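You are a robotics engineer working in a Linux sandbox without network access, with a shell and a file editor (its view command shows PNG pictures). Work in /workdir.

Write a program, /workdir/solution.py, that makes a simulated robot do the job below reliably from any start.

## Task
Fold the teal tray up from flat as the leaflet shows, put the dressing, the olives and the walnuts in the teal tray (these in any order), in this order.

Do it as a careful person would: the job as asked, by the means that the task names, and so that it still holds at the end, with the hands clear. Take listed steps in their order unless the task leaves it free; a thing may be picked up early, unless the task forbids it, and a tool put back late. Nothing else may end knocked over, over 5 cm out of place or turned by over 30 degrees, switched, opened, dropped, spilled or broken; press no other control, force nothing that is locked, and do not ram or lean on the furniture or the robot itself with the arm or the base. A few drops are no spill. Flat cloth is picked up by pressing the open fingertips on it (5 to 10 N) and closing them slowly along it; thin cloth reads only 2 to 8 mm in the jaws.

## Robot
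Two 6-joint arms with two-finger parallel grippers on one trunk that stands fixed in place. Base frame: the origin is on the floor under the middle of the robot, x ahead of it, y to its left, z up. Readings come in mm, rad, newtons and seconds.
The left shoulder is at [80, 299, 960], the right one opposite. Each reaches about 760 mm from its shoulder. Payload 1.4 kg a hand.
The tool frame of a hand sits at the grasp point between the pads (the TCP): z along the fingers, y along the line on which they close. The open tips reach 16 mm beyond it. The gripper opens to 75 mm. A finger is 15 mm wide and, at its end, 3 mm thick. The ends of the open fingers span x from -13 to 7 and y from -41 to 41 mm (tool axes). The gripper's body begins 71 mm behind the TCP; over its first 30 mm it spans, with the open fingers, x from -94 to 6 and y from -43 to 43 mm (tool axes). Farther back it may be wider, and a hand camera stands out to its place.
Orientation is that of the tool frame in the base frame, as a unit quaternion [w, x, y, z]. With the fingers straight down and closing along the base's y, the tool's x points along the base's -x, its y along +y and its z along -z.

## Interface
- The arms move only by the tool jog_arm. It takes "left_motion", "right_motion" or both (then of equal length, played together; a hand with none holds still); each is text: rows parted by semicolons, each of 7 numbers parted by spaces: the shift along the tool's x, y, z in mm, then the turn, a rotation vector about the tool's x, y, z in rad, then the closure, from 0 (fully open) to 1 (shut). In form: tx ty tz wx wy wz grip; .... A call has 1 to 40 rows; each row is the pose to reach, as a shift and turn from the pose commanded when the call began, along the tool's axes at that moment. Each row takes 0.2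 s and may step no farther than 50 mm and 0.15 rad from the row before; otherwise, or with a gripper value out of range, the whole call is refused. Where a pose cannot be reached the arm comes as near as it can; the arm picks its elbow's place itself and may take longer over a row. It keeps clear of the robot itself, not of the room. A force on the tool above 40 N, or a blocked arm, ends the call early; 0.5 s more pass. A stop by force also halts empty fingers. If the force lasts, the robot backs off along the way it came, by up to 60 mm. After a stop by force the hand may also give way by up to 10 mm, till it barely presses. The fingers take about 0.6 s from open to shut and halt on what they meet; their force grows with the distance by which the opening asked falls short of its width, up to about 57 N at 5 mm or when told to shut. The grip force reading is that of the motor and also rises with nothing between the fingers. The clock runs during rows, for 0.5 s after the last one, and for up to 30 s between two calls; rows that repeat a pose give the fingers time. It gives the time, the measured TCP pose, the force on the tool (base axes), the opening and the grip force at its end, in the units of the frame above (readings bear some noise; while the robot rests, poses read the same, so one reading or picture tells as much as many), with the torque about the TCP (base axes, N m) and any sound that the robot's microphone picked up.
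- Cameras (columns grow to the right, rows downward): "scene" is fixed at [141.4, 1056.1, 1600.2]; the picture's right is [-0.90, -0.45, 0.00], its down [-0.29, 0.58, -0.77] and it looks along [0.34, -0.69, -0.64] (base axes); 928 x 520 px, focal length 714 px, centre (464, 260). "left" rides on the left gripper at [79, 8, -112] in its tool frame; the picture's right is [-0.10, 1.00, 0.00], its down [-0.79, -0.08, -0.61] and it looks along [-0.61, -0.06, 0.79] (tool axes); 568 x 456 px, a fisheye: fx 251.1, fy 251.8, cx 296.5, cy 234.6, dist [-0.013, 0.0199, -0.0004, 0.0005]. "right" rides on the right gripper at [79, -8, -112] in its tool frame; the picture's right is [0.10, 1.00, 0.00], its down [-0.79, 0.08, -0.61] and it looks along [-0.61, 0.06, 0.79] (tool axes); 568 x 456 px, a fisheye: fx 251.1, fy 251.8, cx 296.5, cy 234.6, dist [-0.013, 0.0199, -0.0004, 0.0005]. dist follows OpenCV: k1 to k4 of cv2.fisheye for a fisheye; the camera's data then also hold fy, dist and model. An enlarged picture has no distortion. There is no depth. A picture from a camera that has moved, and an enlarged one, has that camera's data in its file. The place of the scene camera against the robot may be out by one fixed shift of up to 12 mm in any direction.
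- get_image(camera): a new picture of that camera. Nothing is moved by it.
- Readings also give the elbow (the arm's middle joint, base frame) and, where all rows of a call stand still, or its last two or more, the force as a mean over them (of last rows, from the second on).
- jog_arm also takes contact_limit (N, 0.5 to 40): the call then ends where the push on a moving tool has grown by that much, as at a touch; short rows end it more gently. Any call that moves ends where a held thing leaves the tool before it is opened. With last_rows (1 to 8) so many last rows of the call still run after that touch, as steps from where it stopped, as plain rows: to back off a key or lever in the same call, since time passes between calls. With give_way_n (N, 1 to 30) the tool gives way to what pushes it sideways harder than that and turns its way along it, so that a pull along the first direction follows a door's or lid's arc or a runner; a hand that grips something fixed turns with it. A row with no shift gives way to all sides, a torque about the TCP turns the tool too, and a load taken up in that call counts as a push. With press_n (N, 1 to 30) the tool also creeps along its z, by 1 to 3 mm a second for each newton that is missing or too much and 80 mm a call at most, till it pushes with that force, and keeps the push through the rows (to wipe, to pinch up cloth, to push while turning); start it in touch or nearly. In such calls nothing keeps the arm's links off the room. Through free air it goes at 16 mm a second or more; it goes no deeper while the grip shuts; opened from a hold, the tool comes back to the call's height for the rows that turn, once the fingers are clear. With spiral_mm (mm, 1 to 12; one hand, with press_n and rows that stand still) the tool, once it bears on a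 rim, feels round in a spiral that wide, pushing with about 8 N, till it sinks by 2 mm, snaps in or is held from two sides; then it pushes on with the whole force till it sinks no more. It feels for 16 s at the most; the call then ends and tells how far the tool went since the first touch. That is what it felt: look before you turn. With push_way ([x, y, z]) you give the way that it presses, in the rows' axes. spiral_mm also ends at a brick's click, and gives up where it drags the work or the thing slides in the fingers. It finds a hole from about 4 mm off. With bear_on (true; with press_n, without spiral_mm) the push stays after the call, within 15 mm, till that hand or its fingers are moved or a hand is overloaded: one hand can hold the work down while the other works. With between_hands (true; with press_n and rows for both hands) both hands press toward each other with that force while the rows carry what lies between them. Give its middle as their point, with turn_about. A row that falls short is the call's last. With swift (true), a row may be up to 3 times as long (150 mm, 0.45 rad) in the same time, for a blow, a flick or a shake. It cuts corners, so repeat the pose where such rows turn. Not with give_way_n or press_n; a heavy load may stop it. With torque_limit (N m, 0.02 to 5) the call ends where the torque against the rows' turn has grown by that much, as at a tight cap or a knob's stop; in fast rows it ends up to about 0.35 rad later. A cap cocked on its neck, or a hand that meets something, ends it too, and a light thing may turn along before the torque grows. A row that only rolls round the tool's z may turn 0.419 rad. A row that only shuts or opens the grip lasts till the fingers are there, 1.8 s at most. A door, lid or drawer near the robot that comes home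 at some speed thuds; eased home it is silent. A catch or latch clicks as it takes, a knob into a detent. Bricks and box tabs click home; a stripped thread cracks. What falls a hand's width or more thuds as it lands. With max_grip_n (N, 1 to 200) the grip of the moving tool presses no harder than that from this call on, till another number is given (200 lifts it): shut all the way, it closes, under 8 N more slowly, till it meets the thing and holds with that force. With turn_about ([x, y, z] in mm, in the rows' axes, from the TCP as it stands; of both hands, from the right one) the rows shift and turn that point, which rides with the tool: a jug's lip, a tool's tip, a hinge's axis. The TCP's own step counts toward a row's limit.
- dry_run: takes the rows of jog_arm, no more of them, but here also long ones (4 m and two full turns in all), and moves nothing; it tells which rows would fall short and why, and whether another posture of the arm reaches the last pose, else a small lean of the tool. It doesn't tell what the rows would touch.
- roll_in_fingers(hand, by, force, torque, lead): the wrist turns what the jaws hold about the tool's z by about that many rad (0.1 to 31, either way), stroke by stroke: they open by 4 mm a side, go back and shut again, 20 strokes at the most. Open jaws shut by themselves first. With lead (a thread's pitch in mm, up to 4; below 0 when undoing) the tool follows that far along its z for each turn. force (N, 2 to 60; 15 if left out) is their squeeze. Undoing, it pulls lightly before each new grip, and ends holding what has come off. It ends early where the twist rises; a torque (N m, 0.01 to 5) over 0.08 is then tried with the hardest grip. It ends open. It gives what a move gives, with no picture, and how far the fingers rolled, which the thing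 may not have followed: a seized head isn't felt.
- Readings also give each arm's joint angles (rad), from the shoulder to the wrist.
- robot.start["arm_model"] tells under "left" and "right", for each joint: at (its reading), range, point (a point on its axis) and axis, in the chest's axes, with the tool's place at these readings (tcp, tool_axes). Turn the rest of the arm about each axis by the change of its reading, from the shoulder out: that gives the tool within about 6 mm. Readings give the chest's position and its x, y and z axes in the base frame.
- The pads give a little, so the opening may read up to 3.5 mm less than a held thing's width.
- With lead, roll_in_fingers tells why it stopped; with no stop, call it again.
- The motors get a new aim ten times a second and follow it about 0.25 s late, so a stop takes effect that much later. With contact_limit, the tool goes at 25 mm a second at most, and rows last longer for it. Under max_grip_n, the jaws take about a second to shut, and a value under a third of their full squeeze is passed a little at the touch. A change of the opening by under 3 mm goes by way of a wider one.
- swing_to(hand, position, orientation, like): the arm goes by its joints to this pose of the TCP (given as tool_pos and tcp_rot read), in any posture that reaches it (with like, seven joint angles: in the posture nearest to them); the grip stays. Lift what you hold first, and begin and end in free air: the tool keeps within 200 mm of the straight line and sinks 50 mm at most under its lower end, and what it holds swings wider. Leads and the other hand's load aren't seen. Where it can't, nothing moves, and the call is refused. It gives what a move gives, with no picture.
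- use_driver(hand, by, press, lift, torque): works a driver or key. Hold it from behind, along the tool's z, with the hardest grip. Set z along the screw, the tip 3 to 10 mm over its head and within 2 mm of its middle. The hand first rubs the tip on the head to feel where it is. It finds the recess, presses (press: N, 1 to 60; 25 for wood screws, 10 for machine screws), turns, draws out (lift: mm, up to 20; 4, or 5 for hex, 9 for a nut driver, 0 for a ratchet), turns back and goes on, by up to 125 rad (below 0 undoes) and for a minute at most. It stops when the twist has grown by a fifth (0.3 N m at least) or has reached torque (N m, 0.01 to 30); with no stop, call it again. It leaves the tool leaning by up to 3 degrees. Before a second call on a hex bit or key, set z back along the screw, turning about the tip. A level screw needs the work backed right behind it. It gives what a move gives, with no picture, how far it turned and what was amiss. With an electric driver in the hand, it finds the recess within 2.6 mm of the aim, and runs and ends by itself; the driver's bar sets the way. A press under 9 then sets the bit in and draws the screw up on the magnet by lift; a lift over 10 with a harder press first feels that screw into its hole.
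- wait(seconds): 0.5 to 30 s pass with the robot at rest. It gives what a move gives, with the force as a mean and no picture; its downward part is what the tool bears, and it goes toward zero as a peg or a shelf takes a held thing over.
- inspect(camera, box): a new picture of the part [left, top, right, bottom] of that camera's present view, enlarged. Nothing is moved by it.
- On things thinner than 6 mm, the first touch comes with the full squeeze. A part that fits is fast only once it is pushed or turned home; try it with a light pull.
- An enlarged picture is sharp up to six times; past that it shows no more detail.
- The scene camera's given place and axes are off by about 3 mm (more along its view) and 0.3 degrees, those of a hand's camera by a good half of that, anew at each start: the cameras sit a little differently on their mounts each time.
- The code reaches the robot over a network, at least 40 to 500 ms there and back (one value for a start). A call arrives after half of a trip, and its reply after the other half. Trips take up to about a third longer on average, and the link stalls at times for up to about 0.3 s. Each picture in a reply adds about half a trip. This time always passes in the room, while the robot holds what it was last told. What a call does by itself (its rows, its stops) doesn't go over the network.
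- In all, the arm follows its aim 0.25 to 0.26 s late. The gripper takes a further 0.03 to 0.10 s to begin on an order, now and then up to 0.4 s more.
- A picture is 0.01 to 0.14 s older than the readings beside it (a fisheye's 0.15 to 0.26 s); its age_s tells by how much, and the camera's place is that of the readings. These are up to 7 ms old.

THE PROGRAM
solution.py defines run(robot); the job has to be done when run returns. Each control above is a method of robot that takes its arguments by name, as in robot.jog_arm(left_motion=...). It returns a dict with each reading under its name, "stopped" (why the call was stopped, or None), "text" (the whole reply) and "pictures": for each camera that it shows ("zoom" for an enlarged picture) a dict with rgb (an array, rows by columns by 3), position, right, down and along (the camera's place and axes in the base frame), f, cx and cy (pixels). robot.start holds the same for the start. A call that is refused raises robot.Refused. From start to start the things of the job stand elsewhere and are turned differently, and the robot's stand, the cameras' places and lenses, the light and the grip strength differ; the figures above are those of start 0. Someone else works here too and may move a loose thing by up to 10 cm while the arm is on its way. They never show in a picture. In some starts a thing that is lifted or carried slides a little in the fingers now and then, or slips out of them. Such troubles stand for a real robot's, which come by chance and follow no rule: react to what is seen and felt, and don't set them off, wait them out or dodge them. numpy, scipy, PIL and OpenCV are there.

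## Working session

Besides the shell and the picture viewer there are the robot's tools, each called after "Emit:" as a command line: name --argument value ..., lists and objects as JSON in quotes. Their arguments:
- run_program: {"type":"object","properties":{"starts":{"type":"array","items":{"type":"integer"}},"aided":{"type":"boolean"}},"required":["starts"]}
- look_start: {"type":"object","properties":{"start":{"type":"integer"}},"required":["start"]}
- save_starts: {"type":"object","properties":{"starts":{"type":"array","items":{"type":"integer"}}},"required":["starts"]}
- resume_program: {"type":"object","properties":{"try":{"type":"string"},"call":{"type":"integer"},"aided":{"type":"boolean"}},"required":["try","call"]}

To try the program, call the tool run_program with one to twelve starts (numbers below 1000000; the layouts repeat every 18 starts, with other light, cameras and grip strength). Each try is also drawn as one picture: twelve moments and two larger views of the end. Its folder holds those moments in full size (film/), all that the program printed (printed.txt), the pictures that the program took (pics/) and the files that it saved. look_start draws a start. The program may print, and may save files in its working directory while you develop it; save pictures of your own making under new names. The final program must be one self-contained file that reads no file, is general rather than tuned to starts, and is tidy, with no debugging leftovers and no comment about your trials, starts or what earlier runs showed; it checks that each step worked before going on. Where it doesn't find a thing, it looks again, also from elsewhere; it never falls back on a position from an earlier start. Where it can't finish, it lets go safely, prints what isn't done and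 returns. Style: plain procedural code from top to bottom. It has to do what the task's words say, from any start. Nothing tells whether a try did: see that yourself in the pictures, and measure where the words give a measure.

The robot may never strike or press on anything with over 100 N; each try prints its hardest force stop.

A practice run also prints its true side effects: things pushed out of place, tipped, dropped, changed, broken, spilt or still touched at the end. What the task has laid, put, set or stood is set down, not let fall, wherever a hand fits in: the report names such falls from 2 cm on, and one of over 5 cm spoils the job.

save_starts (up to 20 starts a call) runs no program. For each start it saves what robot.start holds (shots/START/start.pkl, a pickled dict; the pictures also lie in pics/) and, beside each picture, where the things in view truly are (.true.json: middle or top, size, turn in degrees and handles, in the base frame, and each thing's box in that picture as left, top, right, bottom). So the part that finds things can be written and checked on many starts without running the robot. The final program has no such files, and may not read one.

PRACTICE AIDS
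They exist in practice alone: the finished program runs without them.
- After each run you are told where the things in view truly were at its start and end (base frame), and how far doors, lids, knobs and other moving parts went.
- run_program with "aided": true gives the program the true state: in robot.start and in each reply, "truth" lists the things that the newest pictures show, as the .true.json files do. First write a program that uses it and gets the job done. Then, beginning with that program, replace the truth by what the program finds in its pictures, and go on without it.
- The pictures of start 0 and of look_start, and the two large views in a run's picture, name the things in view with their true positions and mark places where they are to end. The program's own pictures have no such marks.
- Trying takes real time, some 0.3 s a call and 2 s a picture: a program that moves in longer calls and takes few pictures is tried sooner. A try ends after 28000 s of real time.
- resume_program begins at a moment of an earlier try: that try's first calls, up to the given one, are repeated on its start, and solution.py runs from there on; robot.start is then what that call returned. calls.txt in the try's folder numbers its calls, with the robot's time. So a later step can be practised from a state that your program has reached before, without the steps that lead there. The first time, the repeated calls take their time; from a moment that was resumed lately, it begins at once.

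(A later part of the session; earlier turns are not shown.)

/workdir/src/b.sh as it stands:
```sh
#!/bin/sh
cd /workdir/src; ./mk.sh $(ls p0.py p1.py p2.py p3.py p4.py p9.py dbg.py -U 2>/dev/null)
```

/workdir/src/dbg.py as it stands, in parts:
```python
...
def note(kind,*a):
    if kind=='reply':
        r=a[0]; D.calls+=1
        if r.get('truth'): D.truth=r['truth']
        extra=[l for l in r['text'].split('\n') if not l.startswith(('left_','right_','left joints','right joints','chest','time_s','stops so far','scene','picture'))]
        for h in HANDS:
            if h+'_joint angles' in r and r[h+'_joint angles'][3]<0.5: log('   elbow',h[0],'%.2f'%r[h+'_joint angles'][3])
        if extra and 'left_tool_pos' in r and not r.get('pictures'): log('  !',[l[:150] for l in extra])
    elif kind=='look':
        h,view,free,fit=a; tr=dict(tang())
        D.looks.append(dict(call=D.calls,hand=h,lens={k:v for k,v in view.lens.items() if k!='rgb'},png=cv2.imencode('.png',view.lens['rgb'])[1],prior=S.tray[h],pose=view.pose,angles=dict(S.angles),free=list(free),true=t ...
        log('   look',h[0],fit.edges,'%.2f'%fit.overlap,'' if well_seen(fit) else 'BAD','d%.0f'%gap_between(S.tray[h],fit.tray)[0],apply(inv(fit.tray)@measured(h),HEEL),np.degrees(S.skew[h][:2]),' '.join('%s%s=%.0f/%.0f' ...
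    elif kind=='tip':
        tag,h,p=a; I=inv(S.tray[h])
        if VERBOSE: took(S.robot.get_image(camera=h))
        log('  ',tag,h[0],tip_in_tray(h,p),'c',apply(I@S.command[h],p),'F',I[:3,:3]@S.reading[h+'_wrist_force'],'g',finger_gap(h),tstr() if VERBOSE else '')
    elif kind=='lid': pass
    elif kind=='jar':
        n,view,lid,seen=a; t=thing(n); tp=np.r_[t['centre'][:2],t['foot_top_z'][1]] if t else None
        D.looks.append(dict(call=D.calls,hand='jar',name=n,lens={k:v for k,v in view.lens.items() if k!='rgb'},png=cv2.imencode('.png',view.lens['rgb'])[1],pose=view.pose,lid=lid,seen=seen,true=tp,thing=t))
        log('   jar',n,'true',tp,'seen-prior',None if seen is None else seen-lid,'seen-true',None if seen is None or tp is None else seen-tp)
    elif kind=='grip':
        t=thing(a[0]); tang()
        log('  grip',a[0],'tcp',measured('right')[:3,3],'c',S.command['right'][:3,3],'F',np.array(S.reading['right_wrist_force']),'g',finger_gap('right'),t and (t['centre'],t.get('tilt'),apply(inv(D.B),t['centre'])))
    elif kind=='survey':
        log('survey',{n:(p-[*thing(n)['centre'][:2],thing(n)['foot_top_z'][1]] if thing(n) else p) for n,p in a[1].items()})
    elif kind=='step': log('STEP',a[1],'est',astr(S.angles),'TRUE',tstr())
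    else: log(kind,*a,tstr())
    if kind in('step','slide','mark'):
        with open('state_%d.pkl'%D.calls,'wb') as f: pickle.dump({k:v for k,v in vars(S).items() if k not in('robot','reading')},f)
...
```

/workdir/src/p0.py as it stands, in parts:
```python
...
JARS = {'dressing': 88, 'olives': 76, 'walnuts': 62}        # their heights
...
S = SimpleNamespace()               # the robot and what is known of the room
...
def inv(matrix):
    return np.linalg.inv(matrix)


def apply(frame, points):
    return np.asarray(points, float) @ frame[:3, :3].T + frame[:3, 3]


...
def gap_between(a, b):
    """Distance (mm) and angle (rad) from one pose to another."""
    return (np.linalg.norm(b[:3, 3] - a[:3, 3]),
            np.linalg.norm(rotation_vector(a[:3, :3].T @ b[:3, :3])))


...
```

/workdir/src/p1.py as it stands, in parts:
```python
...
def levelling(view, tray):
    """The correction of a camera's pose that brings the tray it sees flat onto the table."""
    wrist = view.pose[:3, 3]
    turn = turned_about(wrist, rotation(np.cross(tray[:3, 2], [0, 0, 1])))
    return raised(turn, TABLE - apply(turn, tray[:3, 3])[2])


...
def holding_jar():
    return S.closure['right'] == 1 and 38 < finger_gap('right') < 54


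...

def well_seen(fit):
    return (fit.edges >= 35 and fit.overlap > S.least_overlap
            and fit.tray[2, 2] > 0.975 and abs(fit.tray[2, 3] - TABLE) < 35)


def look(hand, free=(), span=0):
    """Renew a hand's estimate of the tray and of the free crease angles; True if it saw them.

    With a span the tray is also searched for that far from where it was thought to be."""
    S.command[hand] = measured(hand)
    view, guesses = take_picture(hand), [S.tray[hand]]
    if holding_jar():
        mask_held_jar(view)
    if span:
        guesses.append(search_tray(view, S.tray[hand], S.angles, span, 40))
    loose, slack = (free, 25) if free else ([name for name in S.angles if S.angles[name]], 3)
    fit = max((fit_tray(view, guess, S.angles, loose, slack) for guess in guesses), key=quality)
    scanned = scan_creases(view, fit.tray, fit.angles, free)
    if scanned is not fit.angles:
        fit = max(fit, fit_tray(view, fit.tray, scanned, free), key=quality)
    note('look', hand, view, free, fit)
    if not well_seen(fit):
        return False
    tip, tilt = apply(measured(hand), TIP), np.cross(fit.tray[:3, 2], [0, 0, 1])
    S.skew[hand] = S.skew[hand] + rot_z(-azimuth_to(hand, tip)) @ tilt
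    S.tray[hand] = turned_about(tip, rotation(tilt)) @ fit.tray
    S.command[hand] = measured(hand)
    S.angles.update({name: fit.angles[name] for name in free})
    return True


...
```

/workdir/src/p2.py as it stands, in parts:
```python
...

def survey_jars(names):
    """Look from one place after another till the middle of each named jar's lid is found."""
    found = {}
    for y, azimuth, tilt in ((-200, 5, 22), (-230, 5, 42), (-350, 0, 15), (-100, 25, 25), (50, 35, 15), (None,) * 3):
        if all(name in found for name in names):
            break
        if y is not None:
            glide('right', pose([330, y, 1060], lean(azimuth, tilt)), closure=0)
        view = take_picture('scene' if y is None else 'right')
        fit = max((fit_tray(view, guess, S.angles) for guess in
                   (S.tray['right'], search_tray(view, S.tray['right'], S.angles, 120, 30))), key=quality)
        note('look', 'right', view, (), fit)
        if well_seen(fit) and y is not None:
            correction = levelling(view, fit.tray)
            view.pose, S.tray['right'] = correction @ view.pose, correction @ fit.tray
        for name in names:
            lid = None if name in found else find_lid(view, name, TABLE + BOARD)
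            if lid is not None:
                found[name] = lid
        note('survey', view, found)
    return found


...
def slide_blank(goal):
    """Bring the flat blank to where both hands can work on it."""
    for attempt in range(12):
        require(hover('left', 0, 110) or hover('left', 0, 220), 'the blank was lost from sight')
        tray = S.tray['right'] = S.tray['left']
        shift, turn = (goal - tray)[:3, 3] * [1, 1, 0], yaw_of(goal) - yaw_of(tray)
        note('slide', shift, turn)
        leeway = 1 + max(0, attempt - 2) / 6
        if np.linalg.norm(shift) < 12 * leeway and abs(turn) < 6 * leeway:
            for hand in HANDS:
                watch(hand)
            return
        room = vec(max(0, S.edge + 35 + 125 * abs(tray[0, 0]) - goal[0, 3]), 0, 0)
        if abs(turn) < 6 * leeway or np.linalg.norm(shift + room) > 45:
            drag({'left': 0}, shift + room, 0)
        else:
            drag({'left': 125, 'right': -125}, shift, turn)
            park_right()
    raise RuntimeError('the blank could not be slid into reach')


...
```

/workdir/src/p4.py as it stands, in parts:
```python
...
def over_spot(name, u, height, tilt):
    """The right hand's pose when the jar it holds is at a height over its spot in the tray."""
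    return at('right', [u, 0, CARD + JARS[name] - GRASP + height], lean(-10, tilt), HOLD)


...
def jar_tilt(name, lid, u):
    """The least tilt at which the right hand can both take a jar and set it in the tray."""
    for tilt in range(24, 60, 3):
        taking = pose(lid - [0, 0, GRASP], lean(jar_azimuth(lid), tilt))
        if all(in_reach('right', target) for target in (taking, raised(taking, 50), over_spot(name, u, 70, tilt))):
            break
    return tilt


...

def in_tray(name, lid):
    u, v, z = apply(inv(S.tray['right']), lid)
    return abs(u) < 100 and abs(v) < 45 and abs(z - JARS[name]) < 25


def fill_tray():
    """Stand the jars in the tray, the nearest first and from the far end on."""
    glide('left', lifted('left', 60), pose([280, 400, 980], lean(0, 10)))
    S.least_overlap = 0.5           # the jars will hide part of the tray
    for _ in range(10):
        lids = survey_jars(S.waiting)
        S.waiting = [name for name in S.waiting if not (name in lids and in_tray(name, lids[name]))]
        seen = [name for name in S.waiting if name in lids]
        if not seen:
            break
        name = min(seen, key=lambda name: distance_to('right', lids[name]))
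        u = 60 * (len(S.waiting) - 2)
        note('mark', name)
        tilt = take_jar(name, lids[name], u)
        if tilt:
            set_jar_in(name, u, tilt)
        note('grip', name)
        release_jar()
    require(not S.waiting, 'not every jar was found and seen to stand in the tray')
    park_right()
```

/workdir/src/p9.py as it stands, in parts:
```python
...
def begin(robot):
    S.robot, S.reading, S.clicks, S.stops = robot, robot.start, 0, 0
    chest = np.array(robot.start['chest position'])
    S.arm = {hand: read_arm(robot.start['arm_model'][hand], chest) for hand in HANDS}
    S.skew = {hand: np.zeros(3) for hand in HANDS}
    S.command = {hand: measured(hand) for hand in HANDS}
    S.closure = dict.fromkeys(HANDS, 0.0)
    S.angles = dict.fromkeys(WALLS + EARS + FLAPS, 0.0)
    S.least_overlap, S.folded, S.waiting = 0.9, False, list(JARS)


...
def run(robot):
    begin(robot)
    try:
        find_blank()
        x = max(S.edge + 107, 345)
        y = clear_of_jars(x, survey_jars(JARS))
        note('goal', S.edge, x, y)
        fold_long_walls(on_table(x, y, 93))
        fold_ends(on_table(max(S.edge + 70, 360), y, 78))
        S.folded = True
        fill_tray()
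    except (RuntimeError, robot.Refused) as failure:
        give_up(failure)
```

```bash
cd /workdir; awk '$1>=445' runs/085_start108/log.txt | cut -c1-190
```

```text
445 839s    look l 190 0.97  d6 [72. -5. 90.] [-1. -2.] w-=93/91 w+=92/91 o+=92/89
445 839s STEP ('outer', 1) est W 93 92 |95 95 o92 t90 i90 |95 90 o90 t90 i90 TRUE (425 172 y75 t0) W 91 91 |89 89 o89 t89 i90 |89 89 o89 t89 i90
450 851s    look r 242 0.91  d38 [-376.  -14.  286.] [1. 2.] 
450 851s survey {'dressing': array([ -5.,  13., -13.]), 'olives': array([-10.,  15.,  -7.]), 'walnuts': array([-14.,  20.,  -8.])}
450 851s mark dressing (425 172 y75 t0) W 91 91 |89 89 o89 t89 i90 |89 89 o89 t89 i90
452 854s    jar dressing true [ 450. -109.  840.] seen-prior [10. -7. 12.] seen-true [ 5.  6. -1.]
454 856s    jar dressing true [ 450. -109.  840.] seen-prior [-0. -2.  2.] seen-true [5. 4. 1.]
456 862s   grip dressing tcp [ 459. -103.  818.] c [ 457. -104.  819.] F [-2. -1.  1.] g 46.8 ([450.0, -109.0, 796.0], 0, array([-265.,  -97.,   56.]))
458 868s   grip dressing tcp [377.  78. 914.] c [377.  81. 917.] F [-1. -0. -2.] g 46.8 ([371.0, 63.0, 890.0], 1, array([-119.,   24.,  150.]))
459 868s    look r 105 0.96  d28 [-96.  20. 152.] [1. 2.] 
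461 875s   grip dressing tcp [434. 239. 812.] c [434. 239. 812.] F [-0. -0.  3.] g 46.8 ([429.0, 223.0, 786.0], 1, array([47., 10., 46.]))
465 884s    look r 178 0.74  d35 [-383.  -13.  284.] [2. 3.] 
465 884s survey {'dressing': array([-30.,   6.,  -4.]), 'olives': array([-13.,  12.,  -5.]), 'walnuts': array([-13.,  19.,  -8.])}
465 884s mark olives (427 176 y75 t0) W 91 91 |89 89 o89 t89 i90 |89 89 o89 t89 i90
467 887s    jar olives true [528. -95. 828.] seen-prior [14. -6.  1.] seen-true [ 1.  7. -4.]
469 890s    jar olives true [528. -95. 828.] seen-prior [ 5. -2.  2.] seen-true [ 6.  5. -2.]
471 895s   grip olives tcp [535. -89. 805.] c [535. -90. 804.] F [1. 0. 1.] g 47.1 ([528.0, -93.0, 790.0], 0, array([-234., -167.,   50.]))
473 901s   grip olives tcp [382. 108. 904.] c [384. 109. 905.] F [-1. -2. -1.] g 47.1 ([378.0, 95.0, 888.0], 2, array([-91.,  26., 148.]))
474 901s    look r 104 0.97  d24 [-76.  23. 143.] [2. 3.] 
475 903s    elbow r 0.36
475 903s   ! ["right hand out of reach, approached as far as the arm can: row 6 (row 6: the arm can't take that pose from this posture; short by 14.0 mm and 0.0 rad)"]
475 903s    unsettled r [  1.   1. 114.] c [ 11.  -2. 106.] F [-2.  1. -1.] g 47.1 
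476 905s    elbow r 0.36
478 908s    unsettled r [-74.   1. 160.] c [-63.  -2. 151.] F [ 3. -1. -1.] g 47.1 
479 910s   grip olives tcp [402. 101. 919.] c [408. 111. 910.] F [ 2.  2. -2.] g 47.1 ([396.0, 89.0, 902.0], 3, array([-92.,   7., 162.]))
480 910s    look r 104 0.96  d3 [-76.   5. 155.] [3. 3.] 
481 913s    elbow r 0.27
481 913s   ! ['right hand out of reach, approached as far as the arm can: row 7 (row 7: the arm is stretched; short by 9.0 mm and 0.0 rad)']
483 917s   grip olives tcp [408. 103. 955.] c [409. 107. 952.] F [ 2.  1. -2.] g 47.1 ([401.0, 91.0, 938.0], 2, array([-89.,   3., 198.]))
484 917s    look r 117 0.96  d2 [-69.  -1. 192.] [2. 3.] 
486 924s   grip olives tcp [424. 177. 797.] c [424. 177. 797.] F [-1. -3.  3.] g 47.1 ([420.0, 164.0, 780.0], 1, array([-13.,   4.,  40.]))
490 932s    look r 169 0.63  d41 [-380.  -17.  283.] [2. 4.] 
490 932s survey {'olives': array([-25.,   9.,  -5.]), 'walnuts': array([-15.,  19.,  -7.])}
490 932s mark walnuts (427 176 y75 t0) W 90 91 |89 89 o89 t89 i90 |89 89 o89 t89 i90
492 936s    jar walnuts true [607. -81. 814.] seen-prior [ 16. -13.   2.] seen-true [ 1.  6. -4.]
494 938s    jar walnuts true [607. -81. 814.] seen-prior [ 1. -3.  4.] seen-true [ 2.  3. -0.]
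496 943s   grip walnuts tcp [609. -78. 792.] c [610. -78. 791.] F [2. 1. 1.] g 46.8 ([607.0, -80.0, 783.0], 0, array([-201., -240.,   43.]))
498 950s   grip walnuts tcp [384. 106. 890.] c [385. 110. 891.] F [-1. -2.  0.] g 46.8 ([382.0, 98.0, 880.0], 1, array([-87.,  23., 140.]))
499 950s    look r 118 0.94  d22 [-75.  23. 125.] [2. 4.] 
501 956s   grip walnuts tcp [412. 125. 782.] c [412. 125. 782.] F [0. 1. 4.] g 46.8 ([409.0, 117.0, 773.0], 1, array([-62.,   2.,  33.]))
505 963s    look r 154 0.43 BAD d39 [-383.  -15.  290.] [1. 3.] 
505 963s survey {'walnuts': array([-35.,  -9.,  -3.])}
```

```bash
cd /workdir/src; python3 - <<'E'
def sub(f,a,b,n=1):
    s=open(f).read(); assert s.count(a)>=1,(f,a); 
    if n==1: assert s.count(a)==1,(f,a,s.count(a))
    open(f,'w').write(s.replace(a,b))
sub('p1.py','''def well_seen(fit):
    return (fit.edges >= 35 and fit.overlap > S.least_overlap
''','''def well_seen(fit, least_overlap=0.9):
    return (fit.edges >= 35 and fit.overlap > least_overlap
''')
sub('p1.py','''    if not well_seen(fit):
        return False''','''    if not well_seen(fit, 0.6 if holding_jar() else 0.9):
        return False''')
sub('p2.py','''        if well_seen(fit) and y is not None:
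            correction = levelling(view, fit.tray)
            view.pose, S.tray['right'] = correction @ view.pose, correction @ fit.tray
''','''        tray = S.tray['right']
        if y is not None and well_seen(fit, 0.3 if S.folded else 0.9):       # jars may hide part of it
            correction = levelling(view, fit.tray)
            view.pose, tray = correction @ view.pose, correction @ fit.tray
            if gap_between(S.tray['right'], tray)[0] > 50:
                S.tray['right'] = tray
''')
sub('p2.py','''            if lid is not None:
                found[name] = lid
''','''            if lid is not None:
                found[name], (u, v, z) = lid, apply(inv(tray), lid)
                if S.folded and abs(u) < 100 and abs(v) < 45 and abs(z - JARS[name]) < 25:
                    S.waiting.remove(name)
''')
sub('p2.py','''    """Look from one place after another till the middle of each named jar's lid is found."""
    found = {}
''','''    """Look from one place after another for the lids of the waiting jars; one in the tray waits no more."""
    found, names = {}, list(S.waiting)
''')
sub('p2.py','def survey_jars(names):','def survey_jars():')
sub('p9.py','survey_jars(JARS)','survey_jars()')
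sub('p9.py','S.least_overlap, S.folded, S.waiting = 0.9, False, list(JARS)','S.folded, S.waiting = False, list(JARS)')
sub('p4.py','''def in_tray(name, lid):
    u, v, z = apply(inv(S.tray['right']), lid)
    return abs(u) < 100 and abs(v) < 45 and abs(z - JARS[name]) < 25


''','')
sub('p4.py','''    S.least_overlap = 0.5           # the jars will hide part of the tray
''','')
sub('p4.py','''        lids = survey_jars(S.waiting)
        S.waiting = [name for name in S.waiting if not (name in lids and in_tray(name, lids[name]))]
''','''        lids = survey_jars()
''')
sub('p4.py','over_spot(name, u, 70, tilt)','over_spot(name, u + 10, 70, tilt)')
sub('dbg.py',"'' if well_seen(fit) else 'BAD'","'' if well_seen(fit,0.3 if S.folded else 0.9) else 'BAD'")
E
./b.sh; cd ..; for s in 110 114 117 122 123 125; do echo == $s; grep -e ' jar ' -e ' grip ' runs/085_start$s/log.txt | grep -e None -e 'g 0\.' | cut -c1-150; grep -c STEP runs/085_start$s/log.txt; grep -e ' look ' runs/085_start$s/log.txt | awk '{for(i=1;i<=NF;i++) if($i ~ /^d[0-9]+$/ && substr($i,2)+0>45) print}' | cut -c1-100; grep -e 'BAD' -e '  !' -e elbow runs/085_start$s/log.txt | grep -v "click'\]" | cut -c1-150; done
```

```text
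== 110
12
401 814s    look r 223 0.44 BAD d29 [-348.  -47.  276.] [-1.  3.] 
== 114
12
422 1012s    look r 198 0.44 BAD d14 [-344.  -39.  294.] [1. 2.] 
== 117
12
48 86s    elbow r 0.44
49 91s    elbow r 0.44
425 896s    look r 209 0.45 BAD d23 [-393.  -57.  285.] [-0.  2.] 
== 122
17
514 1001s    look r 147 0.38 BAD d29 [-341.  -46.  280.] [1. 2.] 
== 123
12
449 913s    look r 155 0.41 BAD d9 [-343.  -40.  282.] [-0.  2.] 
== 125
12
413 890s    elbow r 0.37
413 890s   ! ['right hand out of reach, approached as far as the arm can: row 9 (row 9: the arm is stretched; short by 4.0 mm and 0.0 rad)']
457 992s    look r 217 0.47 BAD d22 [-354.  -46.  279.] [-2.  3.] 
```

Emit:
run_program --starts '[113,122,199,201,202,205,206,208,209,210,211,214]' --aided true

```text
start 113: the program ran to its end; ended at 820 s after 416 calls; force stops 0; side effects: none; picture: runs/089_start113/film.png
truly, at the start (base frame, mm): teal tray middle [330.0, 266.0, 741.0], turned 109.0 degrees; dressing middle [367.0, -253.0, 796.0], turned 149.0 degrees; teal tray inside top [326.0, 264.0, 742.0], turned 109.0 degrees; olives middle [338.0, -179.0, 790.0], turned 157.0 degrees; walnuts middle [309.0, -104.0, 783.0], turned 165.0 degrees; prep board middle [338.0, -179.0, 746.0], turned -159.0 degrees; teal tray left back ear middle [309.0, 128.0, 741.0], turned to 0.0 degrees (shut 90.0, open 0.0); teal tray back wall middle [267.0, 243.0, 741.0], turned to -0.0 degrees (shut 90.0, open 0.0); teal tray left inner wall middle [388.0, 102.0, 741.0], turned to -0.0 degrees (shut 90.0, open 0.0); teal tray left wall top middle [380.0, 124.0, 741.0], turned to -0.0 degrees (shut 90.0, open 0.0); teal tray right back ear middle [228.0, 359.0, 741.0], turned to 0.0 degrees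 (shut 90.0, open 0.0); teal tray right outer wall middle [288.0, 385.0, 741.0], turned to 0.0 degrees (shut 90.0, open 0.0); teal tray front wall middle [393.0, 288.0, 741.0], turned to -0.0 degrees (shut 90.0, open 0.0); teal tray left outer wall middle [372.0, 146.0, 741.0], turned to 0.0 degrees (shut 90.0, open 0.0); teal tray right wall top middle [280.0, 407.0, 741.0], turned to -0.0 degrees (shut 90.0, open 0.0); teal tray right front ear middle [351.0, 403.0, 741.0], turned to 0.0 degrees (shut 90.0, open 0.0)
truly, at the end (base frame, mm): teal tray middle [363.0, 179.0, 741.0], turned 76.0 degrees; dressing middle [360.0, 170.0, 786.0], turned 174.0 degrees; teal tray inside top [359.0, 180.0, 742.0], turned 76.0 degrees; olives middle [377.0, 226.0, 780.0], turned 174.0 degrees; walnuts middle [343.0, 116.0, 773.0], turned 167.0 degrees; prep board middle [338.0, -179.0, 746.0], turned -159.0 degrees; teal tray right wall top middle [388.0, 280.0, 783.0], turned to 89.7 degrees (shut 90.0, open 0.0); teal tray right outer wall middle [389.0, 282.0, 762.0], turned to 89.3 degrees (shut 90.0, open 0.0); teal tray right inner wall middle [388.0, 277.0, 763.0], turned to 89.3 degrees (shut 90.0, open 0.0); teal tray back wall middle [318.0, 191.0, 762.0], turned to 90.2 degrees (shut 90.0, open 0.0); teal tray left wall top middle [337.0, 79.0, 783.0], turned to 88.4 degrees (shut 90.0, open 0.0); teal tray left outer wall middle [336.0, 77.0, 762.0], turned to 89.3 degrees (shut 90.0, open 0.0); teal tray left front ear middle [363.0, 72.0, 760.0], turned to 89.4 degrees (shut 90.0, open 0.0); teal tray left inner wall middle [338.0, 82.0, 763.0], turned to 90.6 degrees (shut 90.0, open 0.0); teal tray front wall middle [407.0, 168.0, 762.0], turned to 90.1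 degrees (shut 90.0, open 0.0); tray leaflet middle [619.0, 221.0, 873.0], turned -99.0 degrees
truly, parts that move: teal tray left back ear turns from 90 (shut) to 0 (open) degrees: 0 at the start, -26.9 to 172 on the way, 89.4 at the end; teal tray back wall turns from 90 (shut) to 0 (open) degrees: -0 at the start, -0.1 to 148.3 on the way, 90.2 at the end; teal tray left inner wall turns from 90 (shut) to 0 (open) degrees: -0 at the start, -0 to 108.6 on the way, 90.6 at the end; teal tray left wall top turns from 90 (shut) to 0 (open) degrees: -0 at the start, -0 to 103.4 on the way, 88.4 at the end; teal tray right back ear turns from 90 (shut) to 0 (open) degrees: 0 at the start, -26.9 to 164.2 on the way, 89.4 at the end; teal tray right outer wall turns from 90 (shut) to 0 (open) degrees: 0 at the start, -0.1 to 90.7 on the way, 89.3 at the end; teal tray front wall turns from 90 (shut) to 0 (open) degrees: -0 at the start, -0 to 143.5 on the way, 90.1 at the end; teal tray left outer wall turns from 90 (shut) to 0 (open) degrees: 0 at the start, -0.1 to 90.7 on the way, 89.3 at the end

start 122: the program ran to its end; ended at 827 s after 425 calls; force stops 0; side effects: none; picture: runs/089_start122/film.png
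truly, at the start (base frame, mm): teal tray middle [371.0, -4.0, 741.0], turned -76.0 degrees; dressing middle [418.0, -269.0, 796.0], turned -73.0 degrees; teal tray inside top [375.0, -3.0, 742.0], turned -76.0 degrees; olives middle [389.0, -344.0, 790.0], turned -65.0 degrees; walnuts middle [360.0, -418.0, 783.0], turned -57.0 degrees; prep board middle [389.0, -344.0, 746.0], turned -21.0 degrees; teal tray front wall middle [306.0, -20.0, 741.0], turned to -0.0 degrees (shut 90.0, open 0.0); teal tray left front ear middle [277.0, 99.0, 741.0], turned to 0.0 degrees (shut 90.0, open 0.0); teal tray left outer wall middle [340.0, 119.0, 741.0], turned to 0.0 degrees (shut 90.0, open 0.0); teal tray left wall top middle [334.0, 142.0, 741.0], turned to -0.0 degrees (shut 90.0, open 0.0); teal tray left inner wall middle [328.0, 164.0, 741.0], turned to -0.0 degrees (shut 90.0, open 0.0); teal tray back wall middle [436.0, 13.0, 741.0], turned to -0.0 degrees (shut 90.0, open 0.0); teal tray left back ear middle [404.0, 131.0, 741.0], turned to 0.0 degrees (shut 90.0, open 0.0); teal tray right front ear middle [338.0, -139.0, 741.0], turned to 0.0 degrees (shut 90.0, open 0.0); teal tray right inner wall middle [413.0, -171.0, 741.0], turned to -0.0 degrees (shut 90.0, open 0.0); teal tray right outer wall middle [402.0, -127.0, 741.0], turned to 0.0 degrees (shut 90.0, open 0.0)
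truly, at the end (base frame, mm): teal tray middle [378.0, 145.0, 741.0], turned -102.0 degrees; dressing middle [363.0, 72.0, 786.0], turned -9.0 degrees; teal tray inside top [381.0, 145.0, 742.0], turned -102.0 degrees; olives middle [375.0, 142.0, 780.0], turned -2.0 degrees; walnuts middle [384.0, 199.0, 773.0], turned 18.0 degrees; teal tray left wall top middle [398.0, 247.0, 783.0], turned to 89.9 degrees (shut 90.0, open 0.0); teal tray left outer wall middle [399.0, 249.0, 762.0], turned to 89.3 degrees (shut 90.0, open 0.0); teal tray left inner wall middle [398.0, 244.0, 763.0], turned to 89.1 degrees (shut 90.0, open 0.0); teal tray right wall top middle [357.0, 44.0, 783.0], turned to 88.1 degrees (shut 90.0, open 0.0); prep board middle [389.0, -344.0, 746.0], turned -21.0 degrees; teal tray right outer wall middle [356.0, 42.0, 762.0], turned to 89.3 degrees (shut 90.0, open 0.0); teal tray right inner wall middle [357.0, 47.0, 763.0], turned to 90.9 degrees (shut 90.0, open 0.0); teal tray right back ear middle [383.0, 39.0, 760.0], turned to 89.4 degrees (shut 90.0, open 0.0); teal tray front wall middle [333.0, 155.0, 762.0], turned to 91.0 degrees (shut 90.0, open 0.0); teal tray back wall middle [423.0, 136.0, 762.0], turned to 90.3 degrees (shut 90.0, open 0.0)
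truly, parts that move: teal tray front wall turns from 90 (shut) to 0 (open) degrees: -0 at the start, -0 to 148.8 on the way, 91 at the end; teal tray left front ear turns from 90 (shut) to 0 (open) degrees: 0 at the start, -27.8 to 172 on the way, 89.4 at the end; teal tray left outer wall turns from 90 (shut) to 0 (open) degrees: 0 at the start, -0.2 to 90.7 on the way, 89.3 at the end; teal tray left wall top turns from 90 (shut) to 0 (open) degrees: -0 at the start, -0 to 103.6 on the way, 89.9 at the end; teal tray left inner wall turns from 90 (shut) to 0 (open) degrees: -0 at the start, -0 to 108.4 on the way, 89.1 at the end; teal tray back wall turns from 90 (shut) to 0 (open) degrees: -0 at the start, -0 to 141.5 on the way, 90.3 at the end; teal tray left back ear turns from 90 (shut) to 0 (open) degrees: 0 at the start, -8.6 to 161.7 on the way, 89.4 at the end; teal tray right front ear turns from 90 (shut) to 0 (open) degrees: 0 at the start, -27.8 to 162 on the way, 89.4 at the end

start 199: the program ran to its end; ended at 835 s after 436 calls; force stops 0; side effects: none; picture: runs/089_start199/film.png
truly, at the start (base frame, mm): teal tray middle [381.0, 89.0, 741.0], turned -50.0 degrees; dressing middle [462.0, -272.0, 796.0], turned -159.0 degrees; teal tray inside top [384.0, 91.0, 742.0], turned -50.0 degrees; olives middle [385.0, -248.0, 790.0], turned -151.0 degrees; walnuts middle [309.0, -225.0, 783.0], turned -143.0 degrees; teal tray left outer wall middle [299.0, 186.0, 741.0], turned to 0.0 degrees (shut 90.0, open 0.0); teal tray left front ear middle [252.0, 140.0, 741.0], turned to 0.0 degrees (shut 90.0, open 0.0); teal tray left wall top middle [284.0, 203.0, 741.0], turned to -0.0 degrees (shut 90.0, open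 0.0); teal tray front wall middle [330.0, 45.0, 741.0], turned to -0.0 degrees (shut 90.0, open 0.0); teal tray left inner wall middle [269.0, 221.0, 741.0], turned to -0.0 degrees (shut 90.0, open 0.0); teal tray left back ear middle [352.0, 224.0, 741.0], turned to 0.0 degrees (shut 90.0, open 0.0); teal tray back wall middle [433.0, 132.0, 741.0], turned to -0.0 degrees (shut 90.0, open 0.0); prep board middle [385.0, -248.0, 746.0], turned -107.0 degrees; teal tray right front ear middle [411.0, -47.0, 741.0], turned to 0.0 degrees (shut 90.0, open 0.0); teal tray right outer wall middle [463.0, -8.0, 741.0], turned to 0.0 degrees (shut 90.0, open 0.0); teal tray right back ear middle [510.0, 37.0, 741.0], turned to 0.0 degrees (shut 90.0, open 0.0)
truly, at the end (base frame, mm): teal tray middle [354.0, 134.0, 741.0], turned -105.0 degrees; dressing middle [333.0, 69.0, 786.0], turned -102.0 degrees; teal tray inside top [358.0, 133.0, 742.0], turned -105.0 degrees; olives middle [355.0, 128.0, 780.0], turned -125.0 degrees; walnuts middle [376.0, 189.0, 773.0], turned -134.0 degrees; prep board middle [385.0, -249.0, 746.0], turned -107.0 degrees; teal tray left wall top middle [381.0, 234.0, 783.0], turned to 87.9 degrees (shut 90.0, open 0.0); teal tray left outer wall middle [382.0, 237.0, 762.0], turned to 89.3 degrees (shut 90.0, open 0.0); teal tray left inner wall middle [380.0, 232.0, 763.0], turned to 91.1 degrees (shut 90.0, open 0.0); teal tray right wall top middle [326.0, 34.0, 783.0], turned to 88.8 degrees (shut 90.0, open 0.0); teal tray right outer wall middle [325.0, 32.0, 762.0], turned to 89.3 degrees (shut 90.0, open 0.0); teal tray right inner wall middle [327.0, 37.0, 763.0], turned to 90.2 degrees (shut 90.0, open 0.0); teal tray right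 front ear middle [300.0, 42.0, 760.0], turned to 89.3 degrees (shut 90.0, open 0.0); teal tray front wall middle [309.0, 147.0, 762.0], turned to 89.8 degrees (shut 90.0, open 0.0); teal tray back wall middle [398.0, 122.0, 762.0], turned to 90.4 degrees (shut 90.0, open 0.0)
truly, parts that move: teal tray left outer wall turns from 90 (shut) to 0 (open) degrees: 0 at the start, -0.1 to 90.7 on the way, 89.3 at the end; teal tray left front ear turns from 90 (shut) to 0 (open) degrees: 0 at the start, -6.5 to 167.6 on the way, 89.3 at the end; teal tray left wall top turns from 90 (shut) to 0 (open) degrees: -0 at the start, -0 to 101.5 on the way, 87.9 at the end; teal tray front wall turns from 90 (shut) to 0 (open) degrees: -0 at the start, -0 to 140.5 on the way, 89.8 at the end; teal tray left inner wall turns from 90 (shut) to 0 (open) degrees: -0 at the start, -0 to 107.6 on the way, 91.1 at the end; teal tray left back ear turns from 90 (shut) to 0 (open) degrees: 0 at the start, -10.9 to 172 on the way, 89.4 at the end; teal tray back wall turns from 90 (shut) to 0 (open) degrees: -0 at the start, -0 to 142.6 on the way, 90.4 at the end; teal tray right front ear turns from 90 (shut) to 0 (open) degrees: 0 at the start, -6.5 to 163.9 on the way, 89.3 at the end

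start 201: the program ran to its end; ended at 840 s after 423 calls; force stops 1, the hardest at 40 N; side effects: none; picture: runs/089_start201/film.png
truly, at the start (base frame, mm): teal tray middle [507.0, 178.0, 741.0], turned -122.0 degrees; dressing middle [542.0, -125.0, 796.0], turned -127.0 degrees; teal tray inside top [511.0, 176.0, 742.0], turned -122.0 degrees; olives middle [464.0, -145.0, 790.0], turned -119.0 degrees; walnuts middle [387.0, -165.0, 783.0], turned -111.0 degrees; teal tray front wall middle [450.0, 214.0, 741.0], turned to -0.0 degrees (shut 90.0, open 0.0); teal tray right front ear middle [387.0, 109.0, 741.0], turned to 0.0 degrees (shut 90.0, open 0.0); teal tray right outer wall middle [439.0, 71.0, 741.0], turned to 0.0 degrees (shut 90.0, open 0.0); teal tray right wall top middle [427.0, 51.0, 741.0], turned to -0.0 degrees (shut 90.0, open 0.0); teal tray right inner wall middle [415.0, 32.0, 741.0], turned to -0.0 degrees (shut 90.0, open 0.0); teal tray left front ear middle [517.0, 317.0, 741.0], turned to 0.0 degrees (shut 90.0, open 0.0); teal tray right back ear middle [497.0, 40.0, 741.0], turned to 0.0 degrees (shut 90.0, open 0.0); teal tray back wall middle [564.0, 142.0, 741.0], turned to -0.0 degrees (shut 90.0, open 0.0); teal tray left outer wall middle [575.0, 286.0, 741.0], turned to 0.0 degrees (shut 90.0, open 0.0); teal tray left wall top middle [587.0, 305.0, 741.0], turned to -0.0 degrees (shut 90.0, open 0.0); teal tray left inner wall middle [600.0, 324.0, 741.0], turned to -0.0 degrees (shut 90.0, open 0.0)
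truly, at the end (base frame, mm): teal tray middle [382.0, 151.0, 741.0], turned -103.0 degrees; dressing middle [367.0, 85.0, 786.0], turned -79.0 degrees; teal tray inside top [386.0, 150.0, 742.0], turned -103.0 degrees; olives middle [378.0, 146.0, 780.0], turned -72.0 degrees; walnuts middle [388.0, 202.0, 773.0], turned -73.0 degrees; teal tray left wall top middle [405.0, 253.0, 783.0], turned to 87.6 degrees (shut 90.0, open 0.0); teal tray left outer wall middle [405.0, 255.0, 762.0], turned to 89.3 degrees (shut 90.0, open 0.0); teal tray left inner wall middle [404.0, 250.0, 763.0], turned to 91.4 degrees (shut 90.0, open 0.0); prep board middle [464.0, -145.0, 746.0], turned -75.0 degrees; teal tray right wall top middle [359.0, 50.0, 783.0], turned to 88.7 degrees (shut 90.0, open 0.0); teal tray right outer wall middle [359.0, 48.0, 762.0], turned to 89.3 degrees (shut 90.0, open 0.0); teal tray right inner wall middle [360.0, 53.0, 763.0], turned to 90.3 degrees (shut 90.0, open 0.0); teal tray front wall middle [337.0, 161.0, 762.0], turned to 90.6 degrees (shut 90.0, open 0.0); teal tray back wall middle [427.0, 141.0, 762.0], turned to 90.4 degrees (shut 90.0, open 0.0)
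truly, parts that move: teal tray front wall turns from 90 (shut) to 0 (open) degrees: -0 at the start, -0.1 to 150.9 on the way, 90.6 at the end; teal tray right front ear turns from 90 (shut) to 0 (open) degrees: 0 at the start, -34.2 to 170.8 on the way, 89.4 at the end; teal tray right outer wall turns from 90 (shut) to 0 (open) degrees: 0 at the start, -0.1 to 90.8 on the way, 89.3 at the end; teal tray right wall top turns from 90 (shut) to 0 (open) degrees: -0 at the start, -0 to 103.3 on the way, 88.7 at the end; teal tray right inner wall turns from 90 (shut) to 0 (open) degrees: -0 at the start, -0 to 107.4 on the way, 90.3 at the end; teal tray left front ear turns from 90 (shut) to 0 (open) degrees: 0 at the start, -34.2 to 172 on the way, 89.4 at the end; teal tray right back ear turns from 90 (shut) to 0 (open) degrees: 0 at the start, -36.6 to 172 on the way, 89.4 at the end; teal tray back wall turns from 90 (shut) to 0 (open) degrees: -0 at the start, -0 to 151.4 on the way, 90.4 at the end

start 202: the program ran to its end; ended at 1236 s after 644 calls; force stops 11, the hardest at 48 N; side effects: none; picture: runs/089_start202/film.png
truly, at the start (base frame, mm): teal tray middle [437.0, 168.0, 741.0], turned 117.0 degrees; dressing middle [339.0, -148.0, 796.0], turned 33.0 degrees; teal tray inside top [434.0, 166.0, 742.0], turned 117.0 degrees; olives middle [419.0, -155.0, 790.0], turned 41.0 degrees; walnuts middle [499.0, -162.0, 783.0], turned 49.0 degrees; teal tray back wall middle [377.0, 138.0, 741.0], turned to -0.0 degrees (shut 90.0, open 0.0); teal tray right back ear middle [324.0, 248.0, 741.0], turned to 0.0 degrees (shut 90.0, open 0.0); teal tray right outer wall middle [381.0, 281.0, 741.0], turned to 0.0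 degrees (shut 90.0, open 0.0); teal tray right wall top middle [370.0, 302.0, 741.0], turned to -0.0 degrees (shut 90.0, open 0.0); teal tray front wall middle [497.0, 198.0, 741.0], turned to -0.0 degrees (shut 90.0, open 0.0); teal tray left back ear middle [434.0, 29.0, 741.0], turned to 0.0 degrees (shut 90.0, open 0.0); teal tray right inner wall middle [360.0, 323.0, 741.0], turned to -0.0 degrees (shut 90.0, open 0.0); teal tray right front ear middle [441.0, 307.0, 741.0], turned to 0.0 degrees (shut 90.0, open 0.0); teal tray left outer wall middle [494.0, 54.0, 741.0], turned to 0.0 degrees (shut 90.0, open 0.0); teal tray left wall top middle [505.0, 33.0, 741.0], turned to -0.0 degrees (shut 90.0, open 0.0); teal tray left front ear middle [551.0, 87.0, 741.0], turned to 0.0 degrees (shut 90.0, open 0.0)
truly, at the end (base frame, mm): teal tray middle [365.0, 120.0, 741.0], turned -116.0 degrees; dressing middle [339.0, -148.0, 796.0], turned 33.0 degrees; teal tray inside top [368.0, 118.0, 742.0], turned -116.0 degrees; olives middle [419.0, -155.0, 790.0], turned 41.0 degrees; walnuts middle [499.0, -162.0, 783.0], turned 49.0 degrees; teal tray left front ear middle [386.0, 230.0, 761.0], turned to 73.6 degrees (shut 90.0, open 0.0); teal tray left inner wall middle [423.0, 241.0, 767.0], turned to 51.6 degrees (shut 90.0, open 0.0); teal tray left back ear middle [439.0, 200.0, 764.0], turned to 87.2 degrees (shut 90.0, open 0.0); teal tray right back ear middle [347.0, 8.0, 764.0], turned to 73.1 degrees (shut 90.0, open 0.0); teal tray right front ear middle [294.0, 38.0, 761.0], turned to 86.1 degrees (shut 90.0, open 0.0); teal tray front wall middle [322.0, 140.0, 762.0], turned to 87.4 degrees (shut 90.0, open 0.0); teal tray left outer wall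 middle [419.0, 234.0, 744.0], turned to 8.4 degrees (shut 90.0, open 0.0); teal tray left wall top middle [429.0, 253.0, 750.0], turned to 72.6 degrees (shut 90.0, open 0.0); teal tray back wall middle [411.0, 98.0, 761.0], turned to 76.3 degrees (shut 90.0, open 0.0); teal tray right outer wall middle [310.0, 5.0, 741.0], turned to 0.0 degrees (shut 90.0, open 0.0); teal tray right wall top middle [300.0, -16.0, 741.0], turned to 0.3 degrees (shut 90.0, open 0.0)
truly, parts that move: teal tray back wall turns from 90 (shut) to 0 (open) degrees: -0 at the start, -0.1 to 150.2 on the way, 76.3 at the end; teal tray right back ear turns from 90 (shut) to 0 (open) degrees: 0 at the start, -30.5 to 98 on the way, 73.1 at the end; teal tray right outer wall turns from 90 (shut) to 0 (open) degrees: 0 at the start, -0.3 to 2.4 on the way, 0 at the end; teal tray right wall top turns from 90 (shut) to 0 (open) degrees: -0 at the start, -0 to 0.8 on the way, 0.3 at the end; teal tray front wall turns from 90 (shut) to 0 (open) degrees: -0 at the start, -0 to 146.4 on the way, 87.4 at the end; teal tray left back ear turns from 90 (shut) to 0 (open) degrees: 0 at the start, -30.5 to 155.8 on the way, 87.2 at the end; teal tray right inner wall turns from 90 (shut) to 0 (open) degrees: -0 at the start, -0 to -0 on the way, -0 at the end; teal tray right front ear turns from 90 (shut) to 0 (open) degrees: 0 at the start, -21.2 to 154.4 on the way, 86.1 at the end
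Not done: folding the tray, putting in the dressing, putting in the olives, putting in the walnuts (the outer did not stay bent)

start 205: the program ran to its end; ended at 913 s after 443 calls; force stops 0; side effects: none; picture: runs/089_start205/film.png
truly, at the start (base frame, mm): teal tray middle [329.0, 133.0, 741.0], turned 44.0 degrees; dressing middle [361.0, -265.0, 796.0], turned 50.0 degrees; teal tray inside top [326.0, 136.0, 742.0], turned 44.0 degrees; olives middle [440.0, -248.0, 790.0], turned 58.0 degrees; walnuts middle [518.0, -231.0, 783.0], turned 66.0 degrees; teal tray front wall middle [376.0, 85.0, 741.0], turned to -0.0 degrees (shut 90.0, open 0.0); teal tray back wall middle [283.0, 182.0, 741.0], turned to -0.0 degrees (shut 90.0, open 0.0); teal tray left outer wall middle [238.0, 46.0, 741.0], turned to 0.0 degrees (shut 90.0, open 0.0); teal tray left front ear middle [286.0, 1.0, 741.0], turned to 0.0 degrees (shut 90.0, open 0.0); teal tray left wall top middle [221.0, 29.0, 741.0], turned to -0.0 degrees (shut 90.0, open 0.0); teal tray left back ear middle [196.0, 96.0, 741.0], turned to 0.0 degrees (shut 90.0, open 0.0); teal tray left inner wall middle [204.0, 14.0, 741.0], turned to -0.0 degrees (shut 90.0, open 0.0); teal tray right outer wall middle [421.0, 221.0, 741.0], turned to 0.0 degrees (shut 90.0, open 0.0); teal tray right front ear middle [463.0, 171.0, 741.0], turned to 0.0 degrees (shut 90.0, open 0.0); teal tray right back ear middle [372.0, 265.0, 741.0], turned to 0.0 degrees (shut 90.0, open 0.0); teal tray right wall top middle [438.0, 238.0, 741.0], turned to -0.0 degrees (shut 90.0, open 0.0)
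truly, at the end (base frame, mm): teal tray middle [374.0, 135.0, 741.0], turned 80.0 degrees; dressing middle [375.0, 184.0, 786.0], turned 91.0 degrees; teal tray inside top [370.0, 135.0, 742.0], turned 80.0 degrees; olives middle [368.0, 126.0, 780.0], turned 123.0 degrees; walnuts middle [362.0, 69.0, 773.0], turned 131.0 degrees; teal tray right wall top middle [392.0, 237.0, 783.0], turned to 90.7 degrees (shut 90.0, open 0.0); teal tray right outer wall middle [392.0, 239.0, 762.0], turned to 89.3 degrees (shut 90.0, open 0.0); prep board middle [440.0, -248.0, 746.0], turned 102.0 degrees; teal tray right inner wall middle [391.0, 234.0, 763.0], turned to 88.3 degrees (shut 90.0, open 0.0); teal tray left wall top middle [356.0, 32.0, 783.0], turned to 94.1 degrees (shut 90.0, open 0.0); teal tray left outer wall middle [356.0, 30.0, 762.0], turned to 89.3 degrees (shut 90.0, open 0.0); teal tray left inner wall middle [357.0, 35.0, 762.0], turned to 84.8 degrees (shut 90.0, open 0.0); teal tray left front ear middle [383.0, 28.0, 761.0], turned to 89.4 degrees (shut 90.0, open 0.0); teal tray back wall middle [329.0, 143.0, 762.0], turned to 90.7 degrees (shut 90.0, open 0.0); teal tray front wall middle [419.0, 127.0, 762.0], turned to 89.1 degrees (shut 90.0, open 0.0); tray leaflet middle [617.0, 223.0, 873.0], turned -93.0 degrees
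truly, parts that move: teal tray front wall turns from 90 (shut) to 0 (open) degrees: -0 at the start, -0 to 142 on the way, 89.1 at the end; teal tray back wall turns from 90 (shut) to 0 (open) degrees: -0 at the start, -0.1 to 150 on the way, 90.7 at the end; teal tray left outer wall turns from 90 (shut) to 0 (open) degrees: 0 at the start, -0.1 to 90.7 on the way, 89.3 at the end; teal tray left front ear turns from 90 (shut) to 0 (open) degrees: 0 at the start, -9.6 to 172 on the way, 89.4 at the end; teal tray left wall top turns from 90 (shut) to 0 (open) degrees: -0 at the start, -0 to 103.6 on the way, 94.1 at the end; teal tray left back ear turns from 90 (shut) to 0 (open) degrees: 0 at the start, -29.6 to 161.4 on the way, 89.4 at the end; teal tray left inner wall turns from 90 (shut) to 0 (open) degrees: -0 at the start, -0 to 106.8 on the way, 84.8 at the end; teal tray right outer wall turns from 90 (shut) to 0 (open) degrees: 0 at the start, -0.1 to 90.7 on the way, 89.3 at the end

start 206: the program ran to its end; ended at 978 s after 432 calls; force stops 0; side effects: none; picture: runs/089_start206/film.png
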